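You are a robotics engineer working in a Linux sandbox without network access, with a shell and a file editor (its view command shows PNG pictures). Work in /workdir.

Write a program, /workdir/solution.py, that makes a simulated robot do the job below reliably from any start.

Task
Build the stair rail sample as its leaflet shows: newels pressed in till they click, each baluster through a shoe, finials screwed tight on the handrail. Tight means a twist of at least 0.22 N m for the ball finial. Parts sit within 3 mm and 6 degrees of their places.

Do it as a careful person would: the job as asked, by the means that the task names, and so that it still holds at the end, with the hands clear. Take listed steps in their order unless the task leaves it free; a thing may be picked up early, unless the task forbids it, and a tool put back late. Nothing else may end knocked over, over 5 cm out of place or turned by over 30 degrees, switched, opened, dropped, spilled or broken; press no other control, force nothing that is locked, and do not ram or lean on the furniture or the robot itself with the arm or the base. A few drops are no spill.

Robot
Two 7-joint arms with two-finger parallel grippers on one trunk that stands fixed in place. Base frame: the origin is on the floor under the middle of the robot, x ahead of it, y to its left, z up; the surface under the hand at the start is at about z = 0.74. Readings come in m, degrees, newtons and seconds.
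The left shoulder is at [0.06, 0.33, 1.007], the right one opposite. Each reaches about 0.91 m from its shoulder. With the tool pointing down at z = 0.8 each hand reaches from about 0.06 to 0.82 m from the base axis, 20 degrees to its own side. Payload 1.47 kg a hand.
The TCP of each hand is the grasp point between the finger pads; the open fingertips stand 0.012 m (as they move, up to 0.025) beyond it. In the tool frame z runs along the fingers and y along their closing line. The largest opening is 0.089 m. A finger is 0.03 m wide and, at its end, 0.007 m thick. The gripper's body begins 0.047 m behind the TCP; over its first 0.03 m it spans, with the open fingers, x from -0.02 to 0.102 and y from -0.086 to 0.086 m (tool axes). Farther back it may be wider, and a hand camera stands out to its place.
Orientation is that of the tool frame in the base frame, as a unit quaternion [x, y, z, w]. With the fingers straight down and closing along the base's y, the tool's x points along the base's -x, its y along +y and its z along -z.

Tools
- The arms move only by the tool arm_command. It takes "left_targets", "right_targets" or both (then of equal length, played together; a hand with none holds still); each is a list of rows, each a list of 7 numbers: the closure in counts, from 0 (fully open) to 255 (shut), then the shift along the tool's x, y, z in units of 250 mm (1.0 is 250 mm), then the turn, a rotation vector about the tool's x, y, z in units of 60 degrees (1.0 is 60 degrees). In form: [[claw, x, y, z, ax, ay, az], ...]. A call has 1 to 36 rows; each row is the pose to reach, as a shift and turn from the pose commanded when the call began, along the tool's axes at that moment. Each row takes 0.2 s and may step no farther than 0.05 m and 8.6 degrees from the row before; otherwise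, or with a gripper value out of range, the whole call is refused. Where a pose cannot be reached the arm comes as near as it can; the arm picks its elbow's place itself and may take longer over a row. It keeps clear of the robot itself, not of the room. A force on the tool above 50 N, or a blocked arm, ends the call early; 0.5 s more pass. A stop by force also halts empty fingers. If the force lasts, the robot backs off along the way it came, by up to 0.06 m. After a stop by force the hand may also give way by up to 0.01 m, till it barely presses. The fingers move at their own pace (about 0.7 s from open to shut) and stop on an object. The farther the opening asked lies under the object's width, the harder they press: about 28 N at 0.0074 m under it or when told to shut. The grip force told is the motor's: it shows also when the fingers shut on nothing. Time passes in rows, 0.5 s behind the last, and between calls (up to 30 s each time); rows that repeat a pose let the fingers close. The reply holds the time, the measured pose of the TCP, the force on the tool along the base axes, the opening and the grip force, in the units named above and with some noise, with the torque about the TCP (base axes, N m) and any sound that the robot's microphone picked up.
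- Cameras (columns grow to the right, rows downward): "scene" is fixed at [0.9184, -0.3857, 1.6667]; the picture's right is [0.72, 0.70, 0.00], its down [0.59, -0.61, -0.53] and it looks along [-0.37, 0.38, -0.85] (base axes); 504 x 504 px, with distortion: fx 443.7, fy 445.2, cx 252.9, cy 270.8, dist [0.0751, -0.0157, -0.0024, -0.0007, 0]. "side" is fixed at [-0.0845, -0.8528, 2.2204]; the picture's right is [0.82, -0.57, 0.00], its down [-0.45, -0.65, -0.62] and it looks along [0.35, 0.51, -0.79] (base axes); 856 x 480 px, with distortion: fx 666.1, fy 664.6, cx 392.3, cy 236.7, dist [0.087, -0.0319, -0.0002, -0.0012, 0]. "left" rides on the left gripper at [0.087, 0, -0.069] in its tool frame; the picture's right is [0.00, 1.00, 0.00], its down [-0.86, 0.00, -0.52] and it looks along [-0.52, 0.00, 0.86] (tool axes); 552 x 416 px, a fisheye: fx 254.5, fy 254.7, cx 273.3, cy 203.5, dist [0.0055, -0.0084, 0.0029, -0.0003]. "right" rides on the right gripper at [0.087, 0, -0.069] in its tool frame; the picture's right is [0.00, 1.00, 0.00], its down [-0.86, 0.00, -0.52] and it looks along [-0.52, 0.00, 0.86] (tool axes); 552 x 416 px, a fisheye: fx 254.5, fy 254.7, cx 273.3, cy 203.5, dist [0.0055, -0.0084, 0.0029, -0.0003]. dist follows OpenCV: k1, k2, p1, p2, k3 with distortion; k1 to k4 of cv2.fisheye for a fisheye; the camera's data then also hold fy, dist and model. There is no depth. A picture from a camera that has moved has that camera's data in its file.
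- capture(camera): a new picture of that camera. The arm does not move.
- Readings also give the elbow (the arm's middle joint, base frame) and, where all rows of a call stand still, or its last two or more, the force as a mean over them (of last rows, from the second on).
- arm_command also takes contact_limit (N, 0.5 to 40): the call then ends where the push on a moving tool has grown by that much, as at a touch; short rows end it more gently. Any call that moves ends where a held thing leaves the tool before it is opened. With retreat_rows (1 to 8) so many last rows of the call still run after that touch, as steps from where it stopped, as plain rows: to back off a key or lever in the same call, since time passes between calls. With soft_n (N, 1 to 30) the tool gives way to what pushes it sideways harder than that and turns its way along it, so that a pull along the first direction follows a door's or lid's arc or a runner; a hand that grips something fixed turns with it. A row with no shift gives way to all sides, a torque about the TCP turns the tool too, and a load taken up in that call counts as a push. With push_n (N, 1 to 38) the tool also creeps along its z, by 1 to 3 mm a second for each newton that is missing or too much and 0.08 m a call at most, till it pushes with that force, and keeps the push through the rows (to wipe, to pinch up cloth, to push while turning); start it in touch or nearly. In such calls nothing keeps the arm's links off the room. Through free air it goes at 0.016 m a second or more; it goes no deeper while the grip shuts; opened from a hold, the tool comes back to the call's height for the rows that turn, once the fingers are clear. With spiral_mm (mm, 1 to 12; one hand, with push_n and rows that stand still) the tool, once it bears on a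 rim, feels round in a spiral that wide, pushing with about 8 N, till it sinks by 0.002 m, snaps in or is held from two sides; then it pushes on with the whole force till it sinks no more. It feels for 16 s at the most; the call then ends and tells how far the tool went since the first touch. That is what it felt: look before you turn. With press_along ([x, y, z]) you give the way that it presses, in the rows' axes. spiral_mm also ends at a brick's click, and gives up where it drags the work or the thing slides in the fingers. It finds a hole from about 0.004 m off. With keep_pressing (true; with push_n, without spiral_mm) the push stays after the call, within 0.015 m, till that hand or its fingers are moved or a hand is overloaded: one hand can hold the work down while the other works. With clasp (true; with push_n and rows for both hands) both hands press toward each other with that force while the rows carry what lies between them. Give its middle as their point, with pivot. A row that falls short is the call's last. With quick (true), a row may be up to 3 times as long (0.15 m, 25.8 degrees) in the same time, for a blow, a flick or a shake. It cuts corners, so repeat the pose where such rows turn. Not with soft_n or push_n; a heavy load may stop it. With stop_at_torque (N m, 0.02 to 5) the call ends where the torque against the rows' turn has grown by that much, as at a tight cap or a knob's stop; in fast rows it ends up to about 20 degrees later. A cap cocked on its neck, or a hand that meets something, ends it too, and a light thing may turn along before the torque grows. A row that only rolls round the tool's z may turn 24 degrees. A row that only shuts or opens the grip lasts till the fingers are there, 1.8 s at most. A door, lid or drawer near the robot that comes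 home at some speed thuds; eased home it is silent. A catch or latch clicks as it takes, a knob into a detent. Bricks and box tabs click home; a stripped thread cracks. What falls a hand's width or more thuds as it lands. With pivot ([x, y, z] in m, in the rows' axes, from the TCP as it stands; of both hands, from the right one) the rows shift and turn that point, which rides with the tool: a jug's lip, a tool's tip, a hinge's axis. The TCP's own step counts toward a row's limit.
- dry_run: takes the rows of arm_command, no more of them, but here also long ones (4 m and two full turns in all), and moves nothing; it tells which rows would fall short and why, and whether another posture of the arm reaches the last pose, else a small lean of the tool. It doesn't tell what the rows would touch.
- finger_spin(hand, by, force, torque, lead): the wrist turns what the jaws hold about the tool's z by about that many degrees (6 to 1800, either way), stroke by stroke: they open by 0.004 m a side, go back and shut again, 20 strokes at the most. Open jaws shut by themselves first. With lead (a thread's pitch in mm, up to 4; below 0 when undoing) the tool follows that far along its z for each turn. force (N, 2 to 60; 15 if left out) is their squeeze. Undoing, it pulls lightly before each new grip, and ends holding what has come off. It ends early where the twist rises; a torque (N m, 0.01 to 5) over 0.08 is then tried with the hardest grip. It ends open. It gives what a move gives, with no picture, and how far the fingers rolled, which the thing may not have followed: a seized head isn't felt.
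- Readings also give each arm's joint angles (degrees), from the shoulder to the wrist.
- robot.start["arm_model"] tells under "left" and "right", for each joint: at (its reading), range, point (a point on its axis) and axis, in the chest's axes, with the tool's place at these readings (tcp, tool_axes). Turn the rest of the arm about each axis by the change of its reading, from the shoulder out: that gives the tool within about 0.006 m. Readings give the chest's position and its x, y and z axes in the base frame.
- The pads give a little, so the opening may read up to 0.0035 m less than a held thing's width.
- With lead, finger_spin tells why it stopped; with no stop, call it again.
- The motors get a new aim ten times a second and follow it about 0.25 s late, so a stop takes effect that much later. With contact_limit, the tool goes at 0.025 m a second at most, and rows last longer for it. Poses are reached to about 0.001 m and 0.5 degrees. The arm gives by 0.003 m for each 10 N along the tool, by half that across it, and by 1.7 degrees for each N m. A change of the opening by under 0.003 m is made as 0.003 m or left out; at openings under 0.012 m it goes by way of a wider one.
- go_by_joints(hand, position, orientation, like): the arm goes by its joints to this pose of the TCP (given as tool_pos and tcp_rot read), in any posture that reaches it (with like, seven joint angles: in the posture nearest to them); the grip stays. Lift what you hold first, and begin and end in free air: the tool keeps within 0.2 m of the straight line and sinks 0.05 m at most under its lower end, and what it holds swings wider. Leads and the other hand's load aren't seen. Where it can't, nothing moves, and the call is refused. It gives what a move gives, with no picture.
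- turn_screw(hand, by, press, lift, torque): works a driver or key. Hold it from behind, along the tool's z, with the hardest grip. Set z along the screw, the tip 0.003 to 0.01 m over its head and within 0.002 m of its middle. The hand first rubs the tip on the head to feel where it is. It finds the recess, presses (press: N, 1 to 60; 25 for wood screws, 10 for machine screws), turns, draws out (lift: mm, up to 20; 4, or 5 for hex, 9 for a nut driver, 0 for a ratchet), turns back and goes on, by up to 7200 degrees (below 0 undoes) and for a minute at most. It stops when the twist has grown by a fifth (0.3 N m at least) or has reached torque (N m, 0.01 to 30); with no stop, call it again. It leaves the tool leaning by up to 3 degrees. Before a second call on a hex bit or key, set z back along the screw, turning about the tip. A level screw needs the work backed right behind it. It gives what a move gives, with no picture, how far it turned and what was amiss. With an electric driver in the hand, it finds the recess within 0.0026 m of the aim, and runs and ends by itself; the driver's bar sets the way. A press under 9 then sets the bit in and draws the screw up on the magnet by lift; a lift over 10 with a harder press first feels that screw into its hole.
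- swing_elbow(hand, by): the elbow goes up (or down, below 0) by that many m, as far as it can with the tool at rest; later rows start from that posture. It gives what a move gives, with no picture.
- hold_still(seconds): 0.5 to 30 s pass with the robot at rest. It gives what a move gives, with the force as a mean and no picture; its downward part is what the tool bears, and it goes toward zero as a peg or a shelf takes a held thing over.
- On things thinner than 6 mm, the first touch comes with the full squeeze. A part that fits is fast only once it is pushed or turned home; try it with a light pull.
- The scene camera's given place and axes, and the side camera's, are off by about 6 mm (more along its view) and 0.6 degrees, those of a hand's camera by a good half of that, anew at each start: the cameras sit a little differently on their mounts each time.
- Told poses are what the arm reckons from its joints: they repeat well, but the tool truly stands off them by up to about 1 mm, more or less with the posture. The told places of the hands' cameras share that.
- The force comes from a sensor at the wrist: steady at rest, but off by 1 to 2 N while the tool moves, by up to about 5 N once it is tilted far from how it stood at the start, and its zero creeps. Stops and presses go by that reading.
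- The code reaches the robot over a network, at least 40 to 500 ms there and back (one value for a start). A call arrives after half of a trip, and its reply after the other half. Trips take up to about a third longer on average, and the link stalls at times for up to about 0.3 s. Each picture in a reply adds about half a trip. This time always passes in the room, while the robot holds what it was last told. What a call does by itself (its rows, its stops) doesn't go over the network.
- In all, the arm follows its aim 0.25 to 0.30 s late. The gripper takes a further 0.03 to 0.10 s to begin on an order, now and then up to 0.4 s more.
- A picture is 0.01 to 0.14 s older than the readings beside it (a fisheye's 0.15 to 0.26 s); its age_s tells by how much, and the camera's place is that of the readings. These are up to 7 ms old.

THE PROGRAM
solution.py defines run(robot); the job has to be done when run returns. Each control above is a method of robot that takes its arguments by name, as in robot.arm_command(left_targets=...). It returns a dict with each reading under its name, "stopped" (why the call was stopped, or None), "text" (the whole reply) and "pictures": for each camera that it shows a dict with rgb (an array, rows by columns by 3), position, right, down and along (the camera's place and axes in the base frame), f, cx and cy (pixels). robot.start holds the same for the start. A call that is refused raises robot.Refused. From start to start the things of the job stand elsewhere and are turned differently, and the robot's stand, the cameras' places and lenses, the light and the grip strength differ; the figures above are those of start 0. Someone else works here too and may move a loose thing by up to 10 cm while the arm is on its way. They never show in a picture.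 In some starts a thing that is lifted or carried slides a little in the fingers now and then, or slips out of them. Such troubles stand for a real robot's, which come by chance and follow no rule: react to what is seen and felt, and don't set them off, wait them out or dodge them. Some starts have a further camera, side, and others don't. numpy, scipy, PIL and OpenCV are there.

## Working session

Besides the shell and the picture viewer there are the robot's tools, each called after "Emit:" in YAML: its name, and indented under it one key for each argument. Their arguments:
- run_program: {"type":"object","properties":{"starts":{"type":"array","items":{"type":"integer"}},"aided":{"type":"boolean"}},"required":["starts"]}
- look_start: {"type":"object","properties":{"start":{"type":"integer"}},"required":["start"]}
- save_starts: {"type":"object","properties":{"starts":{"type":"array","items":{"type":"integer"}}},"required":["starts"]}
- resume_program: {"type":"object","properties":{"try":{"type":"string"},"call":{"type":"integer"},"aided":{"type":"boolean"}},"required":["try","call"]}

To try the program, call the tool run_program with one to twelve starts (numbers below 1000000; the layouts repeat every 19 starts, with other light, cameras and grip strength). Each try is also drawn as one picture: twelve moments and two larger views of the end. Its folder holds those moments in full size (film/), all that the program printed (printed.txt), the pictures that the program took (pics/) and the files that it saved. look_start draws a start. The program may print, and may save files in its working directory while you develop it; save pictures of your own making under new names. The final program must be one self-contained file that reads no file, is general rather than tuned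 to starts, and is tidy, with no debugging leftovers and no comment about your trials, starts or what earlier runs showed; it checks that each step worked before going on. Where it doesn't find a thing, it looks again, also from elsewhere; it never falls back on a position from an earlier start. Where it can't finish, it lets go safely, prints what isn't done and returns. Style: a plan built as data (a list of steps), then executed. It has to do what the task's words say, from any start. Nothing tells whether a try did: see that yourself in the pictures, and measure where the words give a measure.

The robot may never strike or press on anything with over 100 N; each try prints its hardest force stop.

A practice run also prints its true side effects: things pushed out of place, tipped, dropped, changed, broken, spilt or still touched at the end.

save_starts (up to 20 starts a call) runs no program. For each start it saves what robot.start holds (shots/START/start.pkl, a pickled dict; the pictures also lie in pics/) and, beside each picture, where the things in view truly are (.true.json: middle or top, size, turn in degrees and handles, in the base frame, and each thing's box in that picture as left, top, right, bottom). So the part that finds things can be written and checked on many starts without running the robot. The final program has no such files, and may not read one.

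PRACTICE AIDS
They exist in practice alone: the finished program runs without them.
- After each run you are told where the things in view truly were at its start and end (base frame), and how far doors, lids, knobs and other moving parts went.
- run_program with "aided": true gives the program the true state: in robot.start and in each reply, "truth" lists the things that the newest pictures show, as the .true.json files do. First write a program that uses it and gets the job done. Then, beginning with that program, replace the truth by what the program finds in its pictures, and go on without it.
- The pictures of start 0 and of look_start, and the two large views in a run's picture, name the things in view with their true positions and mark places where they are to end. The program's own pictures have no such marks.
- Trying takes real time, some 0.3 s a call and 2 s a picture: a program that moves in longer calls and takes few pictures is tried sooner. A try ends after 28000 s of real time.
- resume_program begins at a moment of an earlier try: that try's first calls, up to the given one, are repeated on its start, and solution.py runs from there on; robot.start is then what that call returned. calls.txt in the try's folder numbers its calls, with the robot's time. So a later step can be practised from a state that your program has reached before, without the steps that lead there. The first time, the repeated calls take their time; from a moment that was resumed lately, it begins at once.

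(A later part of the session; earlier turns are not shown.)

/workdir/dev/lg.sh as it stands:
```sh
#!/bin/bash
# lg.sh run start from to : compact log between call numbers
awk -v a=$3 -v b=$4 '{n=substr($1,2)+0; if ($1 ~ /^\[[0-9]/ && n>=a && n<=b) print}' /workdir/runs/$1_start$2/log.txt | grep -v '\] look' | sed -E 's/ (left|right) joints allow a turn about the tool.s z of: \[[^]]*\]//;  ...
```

```bash
cd /workdir; grep -n -E "####.*handrail|TROUBLE|== search" runs/013_start24/log.txt runs/013_start27/log.txt | cut -c1-250
```

```text
runs/013_start24/log.txt:241:[200 451s] #### direct_move handrail 0 handrail left lean 0 0 askew 0 w 52/62 cost 1.2 from [333.04 -89.15 740.  ] to [471.54 -94.4  930.  ] 0s
runs/013_start24/log.txt:549:[444 1004s] #### direct_move handrail 0 handrail left lean 0 0 askew 0 w 52/62 cost 1.2 from [333.04 -89.15 740.  ] to [474.14 -95.1  930.  ] 0s
runs/013_start24/log.txt:582:[476 1065s] TROUBLE in build_in the handrail slipped out of the fingers
runs/013_start24/log.txt:584:[476 1065s] == search_for handrail
runs/013_start24/log.txt:632:[528 1158s] #### direct_move handrail 0 NONE 0s
runs/013_start24/log.txt:633:[528 1158s] #### detour handrail 0 NONE 1s
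runs/013_start24/log.txt:634:[528 1158s] TROUBLE in build_in there is no way to bring a handrail
runs/013_start24/log.txt:636:[528 1158s] == search_for
runs/013_start24/log.txt:658:[549 1198s] #### direct_move handrail 0 NONE 0s
runs/013_start24/log.txt:659:[549 1198s] #### detour handrail 0 NONE 1s
runs/013_start24/log.txt:660:[549 1198s] TROUBLE in build_in there is no way to bring a handrail
runs/013_start24/log.txt:662:[549 1198s] == search_for
runs/013_start24/log.txt:686:[573 1242s] #### direct_move handrail 0 NONE 0s
runs/013_start24/log.txt:687:[573 1242s] #### detour handrail 0 NONE 1s
runs/013_start24/log.txt:688:[573 1242s] TROUBLE in build_in there is no way to bring a handrail
runs/013_start24/log.txt:690:[573 1242s] == search_for
runs/013_start24/log.txt:714:[597 1286s] #### direct_move handrail 0 NONE 0s
runs/013_start24/log.txt:715:[597 1286s] #### detour handrail 0 NONE 1s
runs/013_start24/log.txt:716:[597 1286s] TROUBLE in build_in there is no way to bring a handrail
runs/013_start24/log.txt:718:[597 1286s] == search_for
runs/013_start24/log.txt:740:[618 1326s] #### direct_move handrail 0 NONE 0s
runs/013_start24/log.txt:741:[618 1326s] #### detour handrail 0 NONE 1s
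runs/013_start24/log.txt:742:[618 1326s] TROUBLE in build_in there is no way to bring a handrail
runs/013_start27/log.txt:265:[220 448s] #### direct_move handrail 0 handrail right lean 0 0 askew 0 w 52/57 cost 2.0 from [474.91  33.18 740.  ] to [588.75  27.8  930.  ] 0s
runs/013_start27/log.txt:560:[450 922s] #### direct_move handrail 0 NONE 0s
runs/013_start27/log.txt:561:[450 922s] #### detour handrail 0 NONE 1s
runs/013_start27/log.txt:562:[450 922s] TROUBLE in build_in there is no way to bring a handrail
runs/013_start27/log.txt:564:[450 922s] == search_for
runs/013_start27/log.txt:590:[476 964s] #### direct_move handrail 0 NONE 0s
runs/013_start27/log.txt:591:[476 964s] #### detour handrail 0 NONE 1s
runs/013_start27/log.txt:592:[476 964s] TROUBLE in build_in there is no way to bring a handrail
runs/013_start27/log.txt:594:[476 964s] == search_for
runs/013_start27/log.txt:618:[500 1004s] #### direct_move handrail 0 NONE 0s
runs/013_start27/log.txt:619:[500 1004s] #### detour handrail 0 NONE 1s
runs/013_start27/log.txt:620:[500 1004s] TROUBLE in build_in there is no way to bring a handrail
runs/013_start27/log.txt:622:[500 1004s] == search_for
runs/013_start27/log.txt:644:[521 1039s] #### direct_move handrail 0 NONE 0s
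runs/013_start27/log.txt:645:[521 1039s] #### detour handrail 0 NONE 1s
runs/013_start27/log.txt:646:[521 1039s] TROUBLE in build_in there is no way to bring a handrail
runs/013_start27/log.txt:648:[521 1039s] == search_for
runs/013_start27/log.txt:672:[545 1080s] #### direct_move handrail 0 NONE 0s
runs/013_start27/log.txt:673:[545 1080s] #### detour handrail 0 NONE 1s
runs/013_start27/log.txt:674:[545 1080s] TROUBLE in build_in there is no way to bring a handrail
runs/013_start27/log.txt:676:[545 1080s] == search_for
runs/013_start27/log.txt:698:[566 1115s] #### direct_move handrail 0 NONE 0s
runs/013_start27/log.txt:699:[566 1115s] #### detour handrail 0 NONE 1s
runs/013_start27/log.txt:700:[566 1115s] TROUBLE in build_in there is no way to bring a handrail
```

```bash
cd /workdir; dev/lg.sh 013 24 444 477 230; sed -n 620,631p runs/013_start24/log.txt | cut -c1-200; ls runs/013_start24 | grep -v pkl; head -c 600 runs/013_start24/calls.txt
```

```text
[444 1004s] == inspect oak skirt
[444 1004s] fit oak skirt moved [-2.82 1.08 0. ] 1.0deg share 0.59/143 vs truth [2.02 0.11 -0. ] yaw -0.4 tilt 0.0/0
[444 1004s] == build_in handrail
[444 1004s] #### direct_move handrail 0 handrail left lean 0 0 askew 0 w 52/62 cost 1.2 from [333.04 -89.15 740. ] to [474.14 -95.1 930. ] 0s
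[445 1008s] go_ l dJ1 J[65 10 7 98 -38 72 -77] p [358.4 -142. 1048.6] F [-0.3, -0.1, -0.1] w 0.0686 
[446 1009s] go_ l dJ9 J[41 0 -9 109 0 70 -55] p [466. 75. 1009.7] F [-0.6, -0.6, -0.2] w 0.0686 
[449 1015s] go_ l dJ0 J[49 32 0 75 18 55 -46] p [480.1 -235.3 1003.2] F [-0.3, -0.5, -0.1] w 0.0686 
[451 1016s] fit base moved [-1.98 -0.03 0. ] 0.3deg share 0.66/521 vs truth [0.16 -0.54 0.5 ] yaw 0.3 tilt 0.0/0
[451 1016s] fit oak newel moved [-1.18 0.55 0. ] 0.1deg share 0.51/160 vs truth [0.78 0.45 -0.5 ] yaw 0.1 tilt 0.0/0
[451 1016s] fit white newel moved [-1.05 0.6 0. ] 0.2deg share 0.55/267 vs truth [0.37 0.26 -0.5 ] yaw 0.3 tilt 0.0/0
[451 1016s] == take left handrail
[452 1019s] arm l 1r c77 d[0. 0. 0.] a0.0 p [480.1 -235.4 1003.3] F [-0.3, -0.2, -0.1] w 0.062 
[453 1021s] go_ l dJ1 J[49 18 0 90 19 54 -47] p [443.2 -187. 1042.8] F [-0.1, -0.5, 0.0] w 0.062 
[454 1022s] go_ l dJ0 J[61 32 0 81 2 66 -27] p [360. -222.6 922. ] F [-0.2, 0.1, 0.3] w 0.062 
[455 1024s] go_ l dJ0 J[64 44 0 76 0 60 -22] p [341.1 -259. 830.2] F [-0.2, -0.2, -0.6] w 0.062 
[458 1030s] go_ l dJ1 J[60 5 2 120 -17 48 -8] p [340.2 -100.5 927.7] F [-0.2, -0.5, 0.0] w 0.062 
[459 1032s] go_ l dJ9 J[51 2 -11 126 -83 2 42] p [459.8 -94.5 1001.5] F [-0.3, -0.2, -0.1] w 0.062 
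[460 1035s] go_ l dJ13 J[37 -2 -19 133 -147 -44 88] p [322.6 109.8 913.2] F [0.0, -0.1, -0.2] w 0.062 
[461 1038s] go_ l dJ1 J[17 8 -3 142 -130 -32 64] p [322.1 110.4 823. ] F [-0.1, -0.5, -0.1] w 0.062 
[464 1042s] go_ l dJ5 J[21 -2 -3 133 -146 -45 87] p [321.3 109.6 912.9] F [-0.2, -0.2, -0.4] w 0.062 
[465 1045s] go_ l dJ7 J[32 -5 5 133 -73 5 29] p [468.6 -47.6 1012.3] F [-0.3, -0.6, 0.0] w 0.062 
[466 1047s] go_ l dJ2 J[56 -8 2 132 0 56 -30] p [285.1 -19. 929.3] F [-0.2, -0.5, -0.1] w 0.062 
[467 1049s] go_ l dJ2 J[58 15 -2 120 1 45 -30] p [332.5 -89.4 838.9] F [-0.1, -0.5, 0.0] w 0.062 
[469 1050s] fit handrail moved [1.08 -0.87 0.28] 0.0deg share 0.70/464 vs truth [0.11 -0.02 0.28] yaw -0.2 tilt 0.0/0
[470 1053s] arm l 1r c77 d[1.18 -1.18 -0.41] a0.0 p [333.3 -90.2 839.3] F [-0.2, -0.4, -0.2] w 0.062 
[471 1057s] arm l 18r c77 d[-0. -0. 70.] a0.0 {'contact_limit': 8} p [333.3 -90.1 769.2] F [-0.2, -0.5, 0.0] w 0.062 
[472 1059s] arm l 1r c255 d[0. 0. 0.] a0.0 p [333.3 -90.1 769.6] F [0.1, -0.8, -0.1] w 0.0519 
[474 1060s] fit handrail moved [-0.27 -0.01 0.64] 0.0deg share 0.82/94 vs truth [-0.16 -0.03 0.92] yaw -0.2 tilt 0.0/0
[475 1063s] arm l 3r c255 d[-0.02 0.19 -24.72] a0.0 p [332.8 -89.9 793.9] F [-0.3, -0.4, -5.2] w 0.0515 
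[476 1065s] go_ l dJ2 J[56 4 2 101 0 75 -30] p [331.7 -91. 1038.4] F [-0.1, -0.4, -0.4] w 0.0 STOP stopped (left hand): the held thing left the tool; the commanded pose is now the measured one heard: thud stopped (left hand): the 
[476 1065s] TROUBLE in build_in the handrail slipped out of the fingers
[476 1065s] == clear_hands
[476 1065s] == search_for handrail
[477 1069s] go_ l dJ2 J[-34 -36 -1 127 -1 89 -35] p [299. 499.8 1098.9] F [-0.3, -0.4, 0.0] w 0.0 
[520 1148s] go_ l dJ1 J[-2 21 -1 78  0 81 99]  p [ 637.5  351.8 1039.7] F [-0.4, -0.4, 0.0] w 0.0889 
[522 1149s] look l
[523 1152s] go_ l dJ1 J[ 26  16   1  85   0  79 109]  p [ 561.6   84.4 1039.6] F [-0.7, -0.3, -0.4] w 0.0889 
[525 1153s] look l
[526 1157s] go_ l dJ0 J[-16 -15   0 120   0  74  59]  p [ 447.5  442.4 1039.4] F [-0.1, -0.6, -0.2] w 0.0889 
[528 1158s] look l
[528 1158s]    fit leaflet moved [ 0.   -3.47  0.  ] 0.5deg share 0.53/929 
[528 1158s]    fit newel stand moved [0.05 0.04 0.  ] 0.0deg share 0.79/1062 
[528 1158s]    fit rack moved [-0.01  0.21  0.  ] 0.1deg share 0.75/912 
[528 1158s]    fit finial moved [-0.3   1.48  0.  ] 0.0deg share 0.62/261 vs truth [ 170.25 -717.66   -0.09] yaw -31.8 tilt 0.0/0
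[528 1158s]    fit finial moved [2.2  0.52 0.  ] 0.0deg share 0.64/252 vs truth [ 1.06  0.19 -0.09] yaw -0.6 tilt 0.0/0
[528 1158s] == build_in handrail
calls.txt
film
film.png
log.txt
pics
printed.txt
solution.py
1 4.8 s go_by_joints
2 7.1 s go_by_joints
3 8.6 s hold_still
4 9.1 s capture
5 11.7 s go_by_joints
6 13.2 s hold_still
7 13.8 s capture
8 17.4 s go_by_joints
9 18.9 s hold_still
10 19.5 s capture
11 21.8 s go_by_joints
12 23.3 s hold_still
13 23.8 s capture
14 27.2 s go_by_joints
15 28.7 s hold_still
16 29.2 s capture
17 31.9 s go_by_joints
18 33.4 s hold_still
19 34.0 s capture
20 37.1 s go_by_joints
21 38.6 s hold_still
22 39.2 s capture
23 46.0 s go_by_joints
24 49.6 s go_by_joints
25 52.1 s go_by_joints
26 54.2 s go_by_joints
27 56.1 s go_by_joints
28 57.6 s hold_still
29 58.2 s capture
30
```

```bash
cd /workdir; grep -n -B9 "slipped" runs/013_start22/log.txt runs/011_start*/log.txt | grep -v "\] look" | sed -E 's/(left|right) joints allow[^]]*\]//; s/  +/ /g' | cut -c1-330 | head -50
```

```text
runs/013_start22/log.txt-130-[119 238s] fit shoe moved [-0.8 -0.05 0.05] 0.2deg share 0.89/57 vs truth [-1.91 0.25 0.05] yaw -0.1 tilt 0.0/0
runs/013_start22/log.txt-131-[120 240s] arm r 1r c135 d[-0.87 0.42 -0.31] a0.2 p [ 474.5 -304.6 840.1] F [0.1, 0.1, -0.4] w 0.042 
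runs/013_start22/log.txt-132-[121 244s] arm r 18r c135 d[-0. 0. 70.] a0.0 {'contact_limit': 8} p [ 474.6 -305.1 769.3] F [0.1, -0.1, -0.4] w 0.042 
runs/013_start22/log.txt-133-[122 245s] arm r 1r c255 d[0. 0. 0.] a0.0 p [ 474.4 -305.2 769.2] F [-0.1, -0.1, 0.0] w 0.032 
runs/013_start22/log.txt-135-[124 247s] fit shoe moved [-0.53 -0.39 0.03] 0.3deg share 0.67/104 vs truth [-1.45 0.86 0.08] yaw 0.2 tilt 0.0/0
runs/013_start22/log.txt-136-[125 249s] arm r 3r c255 d[ -0.11 0.12 -25.03] a0.0 p [ 474.2 -305.5 794.8] F [0.0, 0.0, -0.8] w 0.032 
runs/013_start22/log.txt-137-[126 251s] go_ r dJ16 J[ 2 -8 0 137 0 48 34] p [ 469. -316. 903.8] F [-1.0, 0.3, 4.9] M [-0.05, -0.19, -0.06] w 0.0 STOP stopped (right hand): the held thing left the tool; the commanded pose is now the measured one stopped (right hand): the held thing left the tool; the commanded pose is now the mea
runs/013_start22/log.txt:138:[126 251s] TROUBLE in build_in the shoe slipped out of the fingers
--
runs/011_start14/log.txt-126-[88 132s] fit shoe moved [-0.33 -0.49 0.03] 0.0deg share 0.88/59 vs truth [ 0.43 -0.64 0.03] yaw 0.2 tilt 0.0/0
runs/011_start14/log.txt-127-[89 133s] arm r 1r c135 d[-0.32 0.72 -0.22] a0.0 p [ 573.3 -511.4 839.1] F [-0.1, -0.5, 0.4] w 0.042 
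runs/011_start14/log.txt-128-[90 137s] arm r 18r c135 d[ 0. 0. 70.] a0.0 {'contact_limit': 8} p [ 572.9 -512.3 769. ] F [-0.2, -0.7, 0.5] w 0.042 
runs/011_start14/log.txt-129-[91 138s] arm r 1r c255 d[0. 0. 0.] a0.0 p [ 572.5 -512.2 769. ] F [0.0, -0.5, 0.6] w 0.032 
runs/011_start14/log.txt-131-[93 139s] fit shoe moved [-0.33 -0.43 -0.09] 0.2deg share 0.63/107 vs truth [ 0.09 -1.07 -0.06] yaw 0.1 tilt 0.0/0
runs/011_start14/log.txt-132-[94 140s] arm r 3r c255 d[ -0.52 -0.02 -24.95] a0.0 p [ 572.2 -511.7 794.3] F [-0.1, -0.5, 0.4] w 0.0268 
runs/011_start14/log.txt-133-[95 142s] go_ r dJ11 J[-19 27 0 111 0 42 -14] p [ 572.1 -511.7 793.9] F [0.1, -0.2, 0.2] w 0.0 STOP stopped (right hand): the held thing left the tool; the commanded pose is now the measured one stopped (right hand): the held thing left the tool; the commanded pose is now the measured one
runs/011_start14/log.txt:134:[95 142s] TROUBLE in build_in the shoe slipped out of the fingers
```

View /workdir/runs/013_start24/film.png

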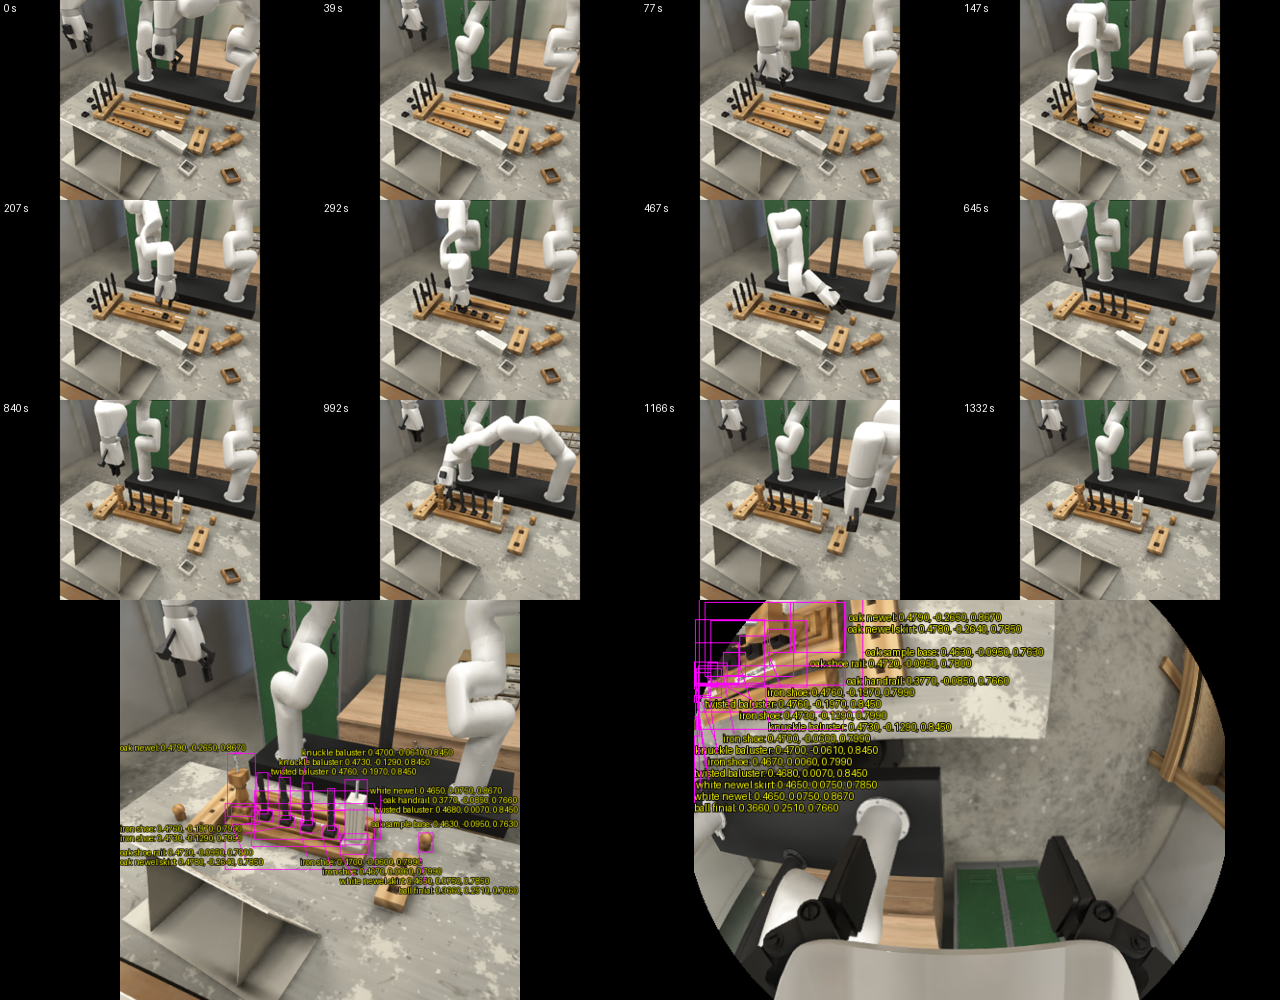

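```bash
cd /workdir; ls; wc -l src/*.py; cat src/00_head.py src/10_shapes.py
```

```text
bak
build.py
dev
log.txt
mont.py
pics
runs
shots
solution.py
src
start0
sv
tr.py
up.py
v
  127 src/00_head.py
  223 src/10_shapes.py
  158 src/20_view.py
  176 src/30_fit.py
  179 src/35_find.py
   92 src/40_chain.py
   87 src/45_arm.py
  220 src/50_plan.py
  141 src/60_hand.py
  132 src/65_layout.py
  399 src/70_work.py
 1934 total
"""Builds the stair rail sample with two arms and the cameras on their hands.

The hands survey the table, calibrate their cameras on it and fit edge models to the parts. The plan
is a list of steps; each step looks again, moves one part along a checked path and verifies the result.
Lengths are in metres (part drawings in millimetres), angles in degrees, poses are 4 x 4 matrices.
"""
import itertools
from collections import Counter, defaultdict, namedtuple

import cv2
import numpy as np
from scipy.optimize import least_squares
from scipy.sparse.csgraph import dijkstra
from scipy.spatial.transform import Rotation

MM = 0.001
TABLE = 0.74
HANDS = ("left", "right")


# ---------------------------------------------------------------- geometry

def unit(v):
    v = np.asarray(v, float)
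    return v / (np.linalg.norm(v, axis=-1, keepdims=True) + 1e-12)


def frame(axes=np.eye(3), origin=(0, 0, 0)):
    pose = np.eye(4)
    pose[:3, :3], pose[:3, 3] = axes, origin
    return pose


def shift(x=0.0, y=0.0, z=0.0):
    return frame(origin=(x, y, z))


def turn(axis, degrees):
    return frame(Rotation.from_euler(axis, degrees, degrees=True).as_matrix())


def inverse(pose):
    return frame(pose[:3, :3].T, -pose[:3, :3].T @ pose[:3, 3])


def carry(pose, points):
    return np.asarray(points) @ pose[:3, :3].T + pose[:3, 3]


def squared(axes):
    """The rotation matrix nearest to a rounded one."""
    u, _, vt = np.linalg.svd(np.asarray(axes, float))
    return u @ vt


def nudged(pose, twist, pivot):
    """The pose after a shift twist[:3] and a turn twist[3:] (radians) about the pivot."""
    axes = Rotation.from_rotvec(twist[3:]).as_matrix()
    return frame(axes, pivot + twist[:3] - axes @ pivot) @ pose


def angle_between(a, b):
    """Degrees of turn from one pose to another."""
    cosine = (np.sum(a[:3, :3] * b[:3, :3]) - 1) / 2
    return float(np.degrees(np.arccos(np.clip(cosine, -1, 1))))


def distance(a, b):
    return float(np.linalg.norm(a[:3, 3] - b[:3, 3]))


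def yaw_of(tool):
    """The turn of a tool's closing line about the vertical, as tool_pose takes it."""
    return float(np.degrees(np.arctan2(-tool[0, 1], tool[1, 1])))


def tool_pose(position, yaw, tilt=0.0):
    """A tool that points down, turned by yaw and leaning by tilt (above 0: camera on top)."""
    return shift(*position) @ turn("z", yaw) @ turn("y", 180 + tilt)


def box_table(rows):
    """Boxes given in millimetres as (x0, x1, y0, y1, z0, z1), as (poses, half sizes)."""
    spans = np.array(rows, float).reshape(-1, 3, 2) * MM
    return np.array([shift(*middle) for middle in spans.mean(2)]), np.abs(np.diff(spans)[..., 0]) / 2


def placed(pose, boxes):
    return pose @ boxes[0], boxes[1]


def joined(tables):
    return tuple(np.concatenate(column) for column in zip(*tables))


def within(points, room):
    """The points in the frame of each box of the room, as (axis, point, box)."""
    axes = room[0][:, :3, :3].transpose(2, 1, 0)
    return points @ axes - np.sum(axes * room[0][:, :3, 3].T, 1, keepdims=True)


def point_gaps(points, room):
    """The distance from each point to each box of the room."""
    return np.sqrt(np.sum(np.maximum(np.abs(within(points, room)) - room[1].T[:, None], 0) ** 2, 0))


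def gaps(poses, halves, room, far=0.04):
    """For boxes poses[..., k] with half sizes halves[k]: the gap to the nearest box of the room, at most far."""
    shape, (room_poses, room_halves) = poses.shape[:-2], room
    halves = np.broadcast_to(halves, shape + (3,)).reshape(-1, 3)
    poses = poses.reshape(-1, 4, 4)
    result = np.full(len(poses), far)
    apart = within(poses[:, :3, 3], room)
    outside = np.sum(np.maximum(np.abs(apart) - room_halves.T[:, None], 0) ** 2, 0)
    mine, theirs = np.nonzero(outside < (np.linalg.norm(halves, axis=1)[:, None] + far) ** 2)
    t, a, b = apart[:, mine, theirs].T, room_halves[theirs], halves[mine]
    axes = room_poses[theirs, :3, :3].transpose(0, 2, 1) @ poses[mine, :3, :3]
    size = np.abs(axes)
    gap = np.maximum((np.abs(t) - a - np.einsum("nij,nj->ni", size, b)).max(1),
                     (np.abs(np.einsum("ni,nij->nj", t, axes)) - b - np.einsum("ni,nij->nj", a, size)).max(1))
    i, j = [1, 2, 0], [2, 0, 1]
    across = np.abs(t[:, j, None] * axes[:, i] - t[:, i, None] * axes[:, j]) - a[:, i, None] * size[:, j] \
        - a[:, j, None] * size[:, i] - b[:, None, i] * size[:, :, j] - b[:, None, j] * size[:, :, i]
    length = np.sqrt(np.maximum(1 - axes ** 2, 1e-9))
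    np.minimum.at(result, mine, np.maximum(gap, np.where(length > 0.05, across / length, -1).max((1, 2))))
    return result.reshape(shape)


# ---------------------------------------------------------------- the parts as drawings

def oblong(z, length, width=None, x=0.0, y=0.0):
    a, b = length / 2, (width or length) / 2
    return np.array([[x + a, y + b, z], [x - a, y + b, z], [x - a, y - b, z], [x + a, y - b, z]])


def circle(z, radius, x=0.0, y=0.0, corners=16):
    t = np.arange(corners) * 2 * np.pi / corners
    radius = radius * (1 + 1 / np.cos(np.pi / corners)) / 2
    return np.stack([x + radius * np.cos(t), y + radius * np.sin(t), np.full(corners, float(z))], 1)


def squares(*sections):
    return [oblong(z, side) for z, side in sections]


def turned(*sections, x=0.0, corners=16):
    return [circle(z, radius, x, corners=corners) for z, radius in sections]


def moulding(half_length, *profile):
    """A bar along x; its profile (y, z) runs anticlockwise."""
    return [np.array([[x, y, z] for y, z in profile], float) for x in (-half_length, half_length)]


SILHOUETTE, STEP, CREASE = 0, 1, 2
WOOD, IRON, WHITE, STEEL = range(4)


class Shape:
    """A rigid thing: stacks of rings for its look, marks on its faces and boxes for its bulk.

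    solids: (material, rings); marks: (outline, face normal, is the inside brighter); hollow: rings of a bore.
    """

    def __init__(self, solids, boxes, marks=(), hollow=None, spacing=3.0, turns=1):
        self.material = solids[0][0]
        self.boxes = box_table(boxes)
        self.turns = turns
        self.labels = [np.array(outline) * MM for outline, _, brighter in marks if brighter]
        self._edges, self._hulls = [], []
        for material, rings in solids:
            self._add_solid(material, np.array(rings, float), hollow)
        for outline, normal, brighter in marks:
            self._add_mark(np.array(outline, float), np.array(normal, float), brighter)
        self._sample(spacing)
        most = max(len(hull) for hull in self._hulls)
        self.planes = np.array([np.resize(hull, (most, 4)) for hull in self._hulls]) * [1, 1, 1, MM]
        self.corners = np.concatenate([np.concatenate(rings) for _, rings in solids]) * MM
        self.middle = (self.corners.min(0) + self.corners.max(0)) / 2
        self.radius = np.linalg.norm(self.corners - self.middle, axis=1).max()

    def _add_solid(self, material, rings, hollow):
        axis = unit(rings[-1].mean(0) - rings[0].mean(0))
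        normals, centres = self._faces(rings)
        for k in range(len(rings) - 1):
            sides = np.c_[normals[k], np.sum(normals[k] * centres[k], 1)]
            ends = [[*-axis, -axis @ rings[k, 0]], [*axis, axis @ rings[k + 1, 0]]]
            if hollow is None and axis @ (rings[k + 1, 0] - rings[k, 0]) > 0.01:
                self._hulls.append(np.r_[sides, ends])
        if hollow is None:
            return self._add_skin(material, rings, axis)
        bore = np.array(hollow, float)
        self._add_skin(material, np.r_[bore[:1], rings, bore[::-1]], None)
        sides = np.c_[normals.reshape(-1, 3), np.sum(normals * centres, 2).ravel()]
        for normal, centre in zip(*[faces[0] for faces in self._faces(bore)]):
            self._hulls.append(np.r_[sides, [[*-axis, -axis @ rings[0, 0]], ends[1], [*-normal, -normal @ centre]]])

    @staticmethod
    def _faces(rings):
        beside = np.roll(rings, -1, 1)
        normals = unit(np.cross(beside[1:] - rings[:-1], rings[1:] - beside[:-1]))
        return normals, (rings[:-1] + rings[1:] + beside[:-1] + beside[1:]) / 4

    def _add_skin(self, material, rings, axis):
        """Edges with the two faces that meet there; without an axis the rings close on themselves."""
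        normals, centres = self._faces(rings)
        count, corners = rings.shape[:2]
        for k, j in itertools.product(range(count), range(corners)):
            a, b = rings[k, j], rings[k, (j + 1) % corners]
            if k < count - 1:
                self._edges.append((a, rings[k + 1, j], normals[k, j - 1], normals[k, j],
                                    centres[k, j - 1], centres[k, j], material, corners < 12, 0))
            if axis is None and k == count - 1:
                continue
            below = (normals[k - 1, j], centres[k - 1, j]) if k or axis is None else (-axis, rings[0].mean(0))
            above = (normals[k, j], centres[k, j]) if k < count - 1 else (axis, rings[k].mean(0))
            self._edges.append((a, b, below[0], above[0], below[1], above[1], material, True, 0))

    def _add_mark(self, outline, normal, brighter):
        middle = outline.mean(0)
        for a, b in zip(outline, np.roll(outline, -1, 0)):
            beyond = a + b - middle
            sides = (middle, beyond) if brighter else (beyond, middle)
            self._edges.append((a, b, normal, normal, *sides, self.material, False, 1))

    def _sample(self, spacing):
        a, b, n1, n2, c1, c2, material, crisp, mark = (np.array(column) for column in zip(*self._edges))
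        length = np.linalg.norm(b - a, axis=1)
        along = unit(b - a)
        into = [unit(c - a - along * np.sum((c - a) * along, 1, keepdims=True)) for c in (c1, c2)]
        counts = np.maximum(1, np.round(length / spacing)).astype(int)
        edge = np.repeat(np.arange(len(a)), counts)
        share = np.concatenate([(np.arange(n) + 0.5) / n for n in counts])
        self.points = (a[edge] + (b - a)[edge] * share[:, None]) * MM
        self.along, self.length = along[edge], (length / counts)[edge] * MM
        self.normals, self.into = np.stack([n1, n2], 1)[edge], np.stack(into, 1)[edge]
        self.sharp = (crisp & (np.sum(n1 * n2, 1) < 0.93))[edge]
        self.stuff, self.mark = material[edge], mark[edge] > 0

    def hides(self, eye, points, slack=0.0003):
        """Which of the points lie behind this thing as seen from the eye (all in its own frame)."""
        rays = points - eye
        reach = np.clip((rays @ (self.middle - eye)) / np.sum(rays * rays, 1), 0, 1)
        near = np.linalg.norm(eye + rays * reach[:, None] - self.middle, axis=1) < self.radius
        hidden = np.zeros(len(points), bool)
        if near.any():
            room = (self.planes[..., 3] - slack - self.planes[..., :3] @ eye)[..., None]
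            rate = self.planes[..., :3] @ rays[near].T
            crossing = room / np.where(np.abs(rate) < 1e-12, 1e-12, rate)
            enter = np.where(rate < -1e-12, crossing, 0).max(1)
            leave = np.where(rate > -1e-12, crossing, 1).min(1)
            hidden[near] = (np.maximum(enter, 0) < np.minimum(leave, 1)).any(0)
        return hidden

    def contains(self, points, slack=0.0):
        return ((self.planes[..., :3] @ points.T) < self.planes[..., 3:] + slack).all(1).any(0)

    def alike(self):
        """The turns that leave the thing looking the same."""
        return [turn("z", 360 * k / self.turns) for k in range(self.turns)]


UP, DOWNWARD = (0, 0, 1), (0, 0, -1)
BALUSTER_HOLES, NEWEL_HOLES, DOWELS = (-102, -34, 34, 102), (-170, 170), (-68, 68)


def newel_shape(material, body, marks=()):
    return Shape([*[(material, rings) for rings in body], (material, squares((0, 24), (22, 24))),
                  (STEEL, turned((180, 4), (233, 4), corners=12))],
                 [(-12, 12, -12, 12, 0, 22), (-21, 21, -21, 21, 22, 180), (-4, 4, -4, 4, 180, 233)],
                 marks, spacing=4, turns=4)


def flutes():
    face = [np.array([[21, y - 1.4, 62], [21, y + 1.4, 62], [21, y + 1.4, 162], [21, y - 1.4, 162]])
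            for y in (-9, 0, 9)]
    return [(carry(turn("z", yaw), outline), carry(turn("z", yaw), (1, 0, 0)), False)
            for yaw in (0, 90, 180, 270) for outline in face]


def skirt_shape(material):
    walls = [(-29.5, 29.5, 21.7, 29.5, 0, 26), (-29.5, 29.5, -29.5, -21.7, 0, 26)]
    walls += [(y0, y1, x0, x1, z0, z1) for x0, x1, y0, y1, z0, z1 in walls]
    return Shape([(material, squares((0, 59), (17.5, 59), (26, 49.5)))], walls, hollow=squares((0, 43.5), (26, 43.5)), turns=4)


def baluster_shape(ornament, radius):
    return Shape([(IRON, squares((0, 12.7), (182, 12.7))), (IRON, turned((182, 4), (189, 4), (193, 2), corners=12)),
                  (IRON, turned(*ornament))],
                 [(-6.4, 6.4, -6.4, 6.4, 0, 182), (-4, 4, -4, 4, 182, 193),
                  (-radius, radius, -radius, radius, ornament[0][0], ornament[-1][0])], spacing=4, turns=4)


BASE = Shape(
    [(WOOD, moulding(210, (50, 0), (50, 32), (-58, 32), (-63, 31), (-67, 27), (-68, 22), (-66, 16), (-50, 0))),
     *[(WOOD, turned((32, 4), (47, 4), x=x, corners=12)) for x in DOWELS]],
    [(-210, 210, -68, 50, 0, 32), (-72, -64, -4, 4, 32, 47), (64, 72, -4, 4, 32, 47)],
    [*[(oblong(32, 14, x=x), UP, False) for x in BALUSTER_HOLES],
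     *[(oblong(32, 25.4, x=x), UP, False) for x in NEWEL_HOLES],
     (oblong(32, 132, 17, y=-41.5), UP, True), (oblong(32, 50, 12, x=-172, y=-42), UP, True)], spacing=5)
SHOE_RAIL = Shape(
    [(WOOD, [oblong(0, 273.4, 45.5), oblong(15.6, 273.4, 45.5)])], [(-137, 137, -23, 23, 0, 16)],
    [mark for z, normal in ((16, UP), (0, DOWNWARD)) for mark in
     [*[(oblong(z, 14, x=x), normal, False) for x in BALUSTER_HOLES],
      *[(circle(z, 4.5, x, corners=8), normal, False) for x in DOWELS]]], spacing=4, turns=2)
HALF_RAIL = [(23, 0), (25.8, 19), *[(17.3 + 8.5 * np.cos(t), 31.5 + 8.5 * np.sin(t)) for t in np.radians(range(0, 91, 18))]]
HANDRAIL = Shape(
    [(WOOD, moulding(200, *HALF_RAIL, *[(-y, z) for y, z in HALF_RAIL[::-1]]))],
    [(-200, 200, -26, 26, 0, 40)],
    [(circle(z, 5, x, corners=8), normal, False) for x in NEWEL_HOLES for z, normal in ((40, UP), (0, DOWNWARD))],
    spacing=5, turns=2)
SHOE = Shape([(IRON, squares((0, 32), (9.5, 32), (22, 21)))], [(-16, 16, -16, 16, 0, 22)], spacing=2, turns=4)
TWISTED = baluster_shape(((80, 6), (86, 7.6), (146, 7.6), (152, 6)), 8)
KNUCKLE = baluster_shape(((96, 6.5), (101, 9), (107, 8.5), (115, 13), (121, 13), (129, 8.5), (135, 9), (140, 6.5)), 13)
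WHITE_NEWEL = newel_shape(WHITE, [squares((22, 42), (178, 42), (180, 39))], flutes())
OAK_NEWEL = newel_shape(WOOD, [
    squares((22, 42), (62, 42), (71, 30)), squares((140, 30), (148, 42), (178, 42), (180, 39)),
    turned((71, 14), (75, 17.5), (81, 14), (93, 18.7), (128, 13.5), (135, 17.5), (140, 14))])
WHITE_SKIRT, OAK_SKIRT = skirt_shape(WHITE), skirt_shape(WOOD)
FINIAL = Shape(
    [(WOOD, turned((0, 15.5), (15.2, 15.5), (17, 10),
                   *[(34.4 + 17.6 * np.sin(t), 17.6 * np.cos(t)) for t in np.radians(range(-54, 90, 17))]))],
    [(-14, 14, -14, 14, 0, 18), (-15.5, 15.5, -15.5, 15.5, 18, 52)],
    [(circle(0, 4.5, corners=8), DOWNWARD, False)], spacing=2.5, turns=24)
BALL = np.array([0, 0, 34.4]) * MM
RACK = Shape([(WOOD, [oblong(0, 240, 70), oblong(38, 240, 70)])], [(-120, 120, -35, 35, 0, 38)], spacing=5, turns=2)
STAND = Shape([(WOOD, [oblong(0, 170, 70), oblong(30, 170, 70)])], [(-85, 85, -35, 35, 0, 30)],
              [(oblong(30, 26, x=x), UP, False) for x in (-45, 45)], spacing=5, turns=2)
LEAFLET = Shape(
    [(WHITE, moulding(210, (0, 0), (1, 0), (154, 265.5), (153, 266)))],
    [(-210, 210, 19 * k, 200, 0, 33.3 * (k + 1)) for k in range(8)],
    [([(x, 0.5 * up, 0.866 * up) for x, up in ((9, 21), (193, 21), (193, 73), (9, 73))], (0, -0.866, 0.5), False)],
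    spacing=10)
LEAFLET_PICTURE = Shape([(WOOD, [oblong(z, 195, 60, x=101, y=23) for z in (0, 42)])], [(9, 193, 0, 46, 0, 42)])


def finger_tip(opening):
    """How far the fingertips stand beyond the TCP; the fingers swing on links of 55 mm."""
    return (np.sqrt(55 ** 2 - (opening / MM / 2 - 9) ** 2) - 30) * MM


def gripper_rows(opening):
    """The hand as boxes in the tool frame (millimetres); the first four are the fingers."""
    y, tip = opening / MM / 2, finger_tip(opening) / MM
    side = [(-16, 16, y, y + 8, tip - 12, tip), (-16, 16, y, y + 14, tip - 62, tip - 12),
            (-12, 12, y, y + 24, tip - 75, tip - 50), (-9, 9, 30, y * 0.8 + 54, tip - 105, tip - 62)]
    rows = [row for x0, x1, y0, y1, z0, z1 in side for row in ((x0, x1, y0, y1, z0, z1), (x0, x1, -y1, -y0, z0, z1))]
    return rows + [(-22, 30, -53, 53, -80, -45), (-38, 38, -55, 55, -170, -80), (-58, -30, -20, 20, -122, -82),
                   (72, 113, -16, 16, -100, -65), (35, 90, -12, 12, -130, -85)]
```

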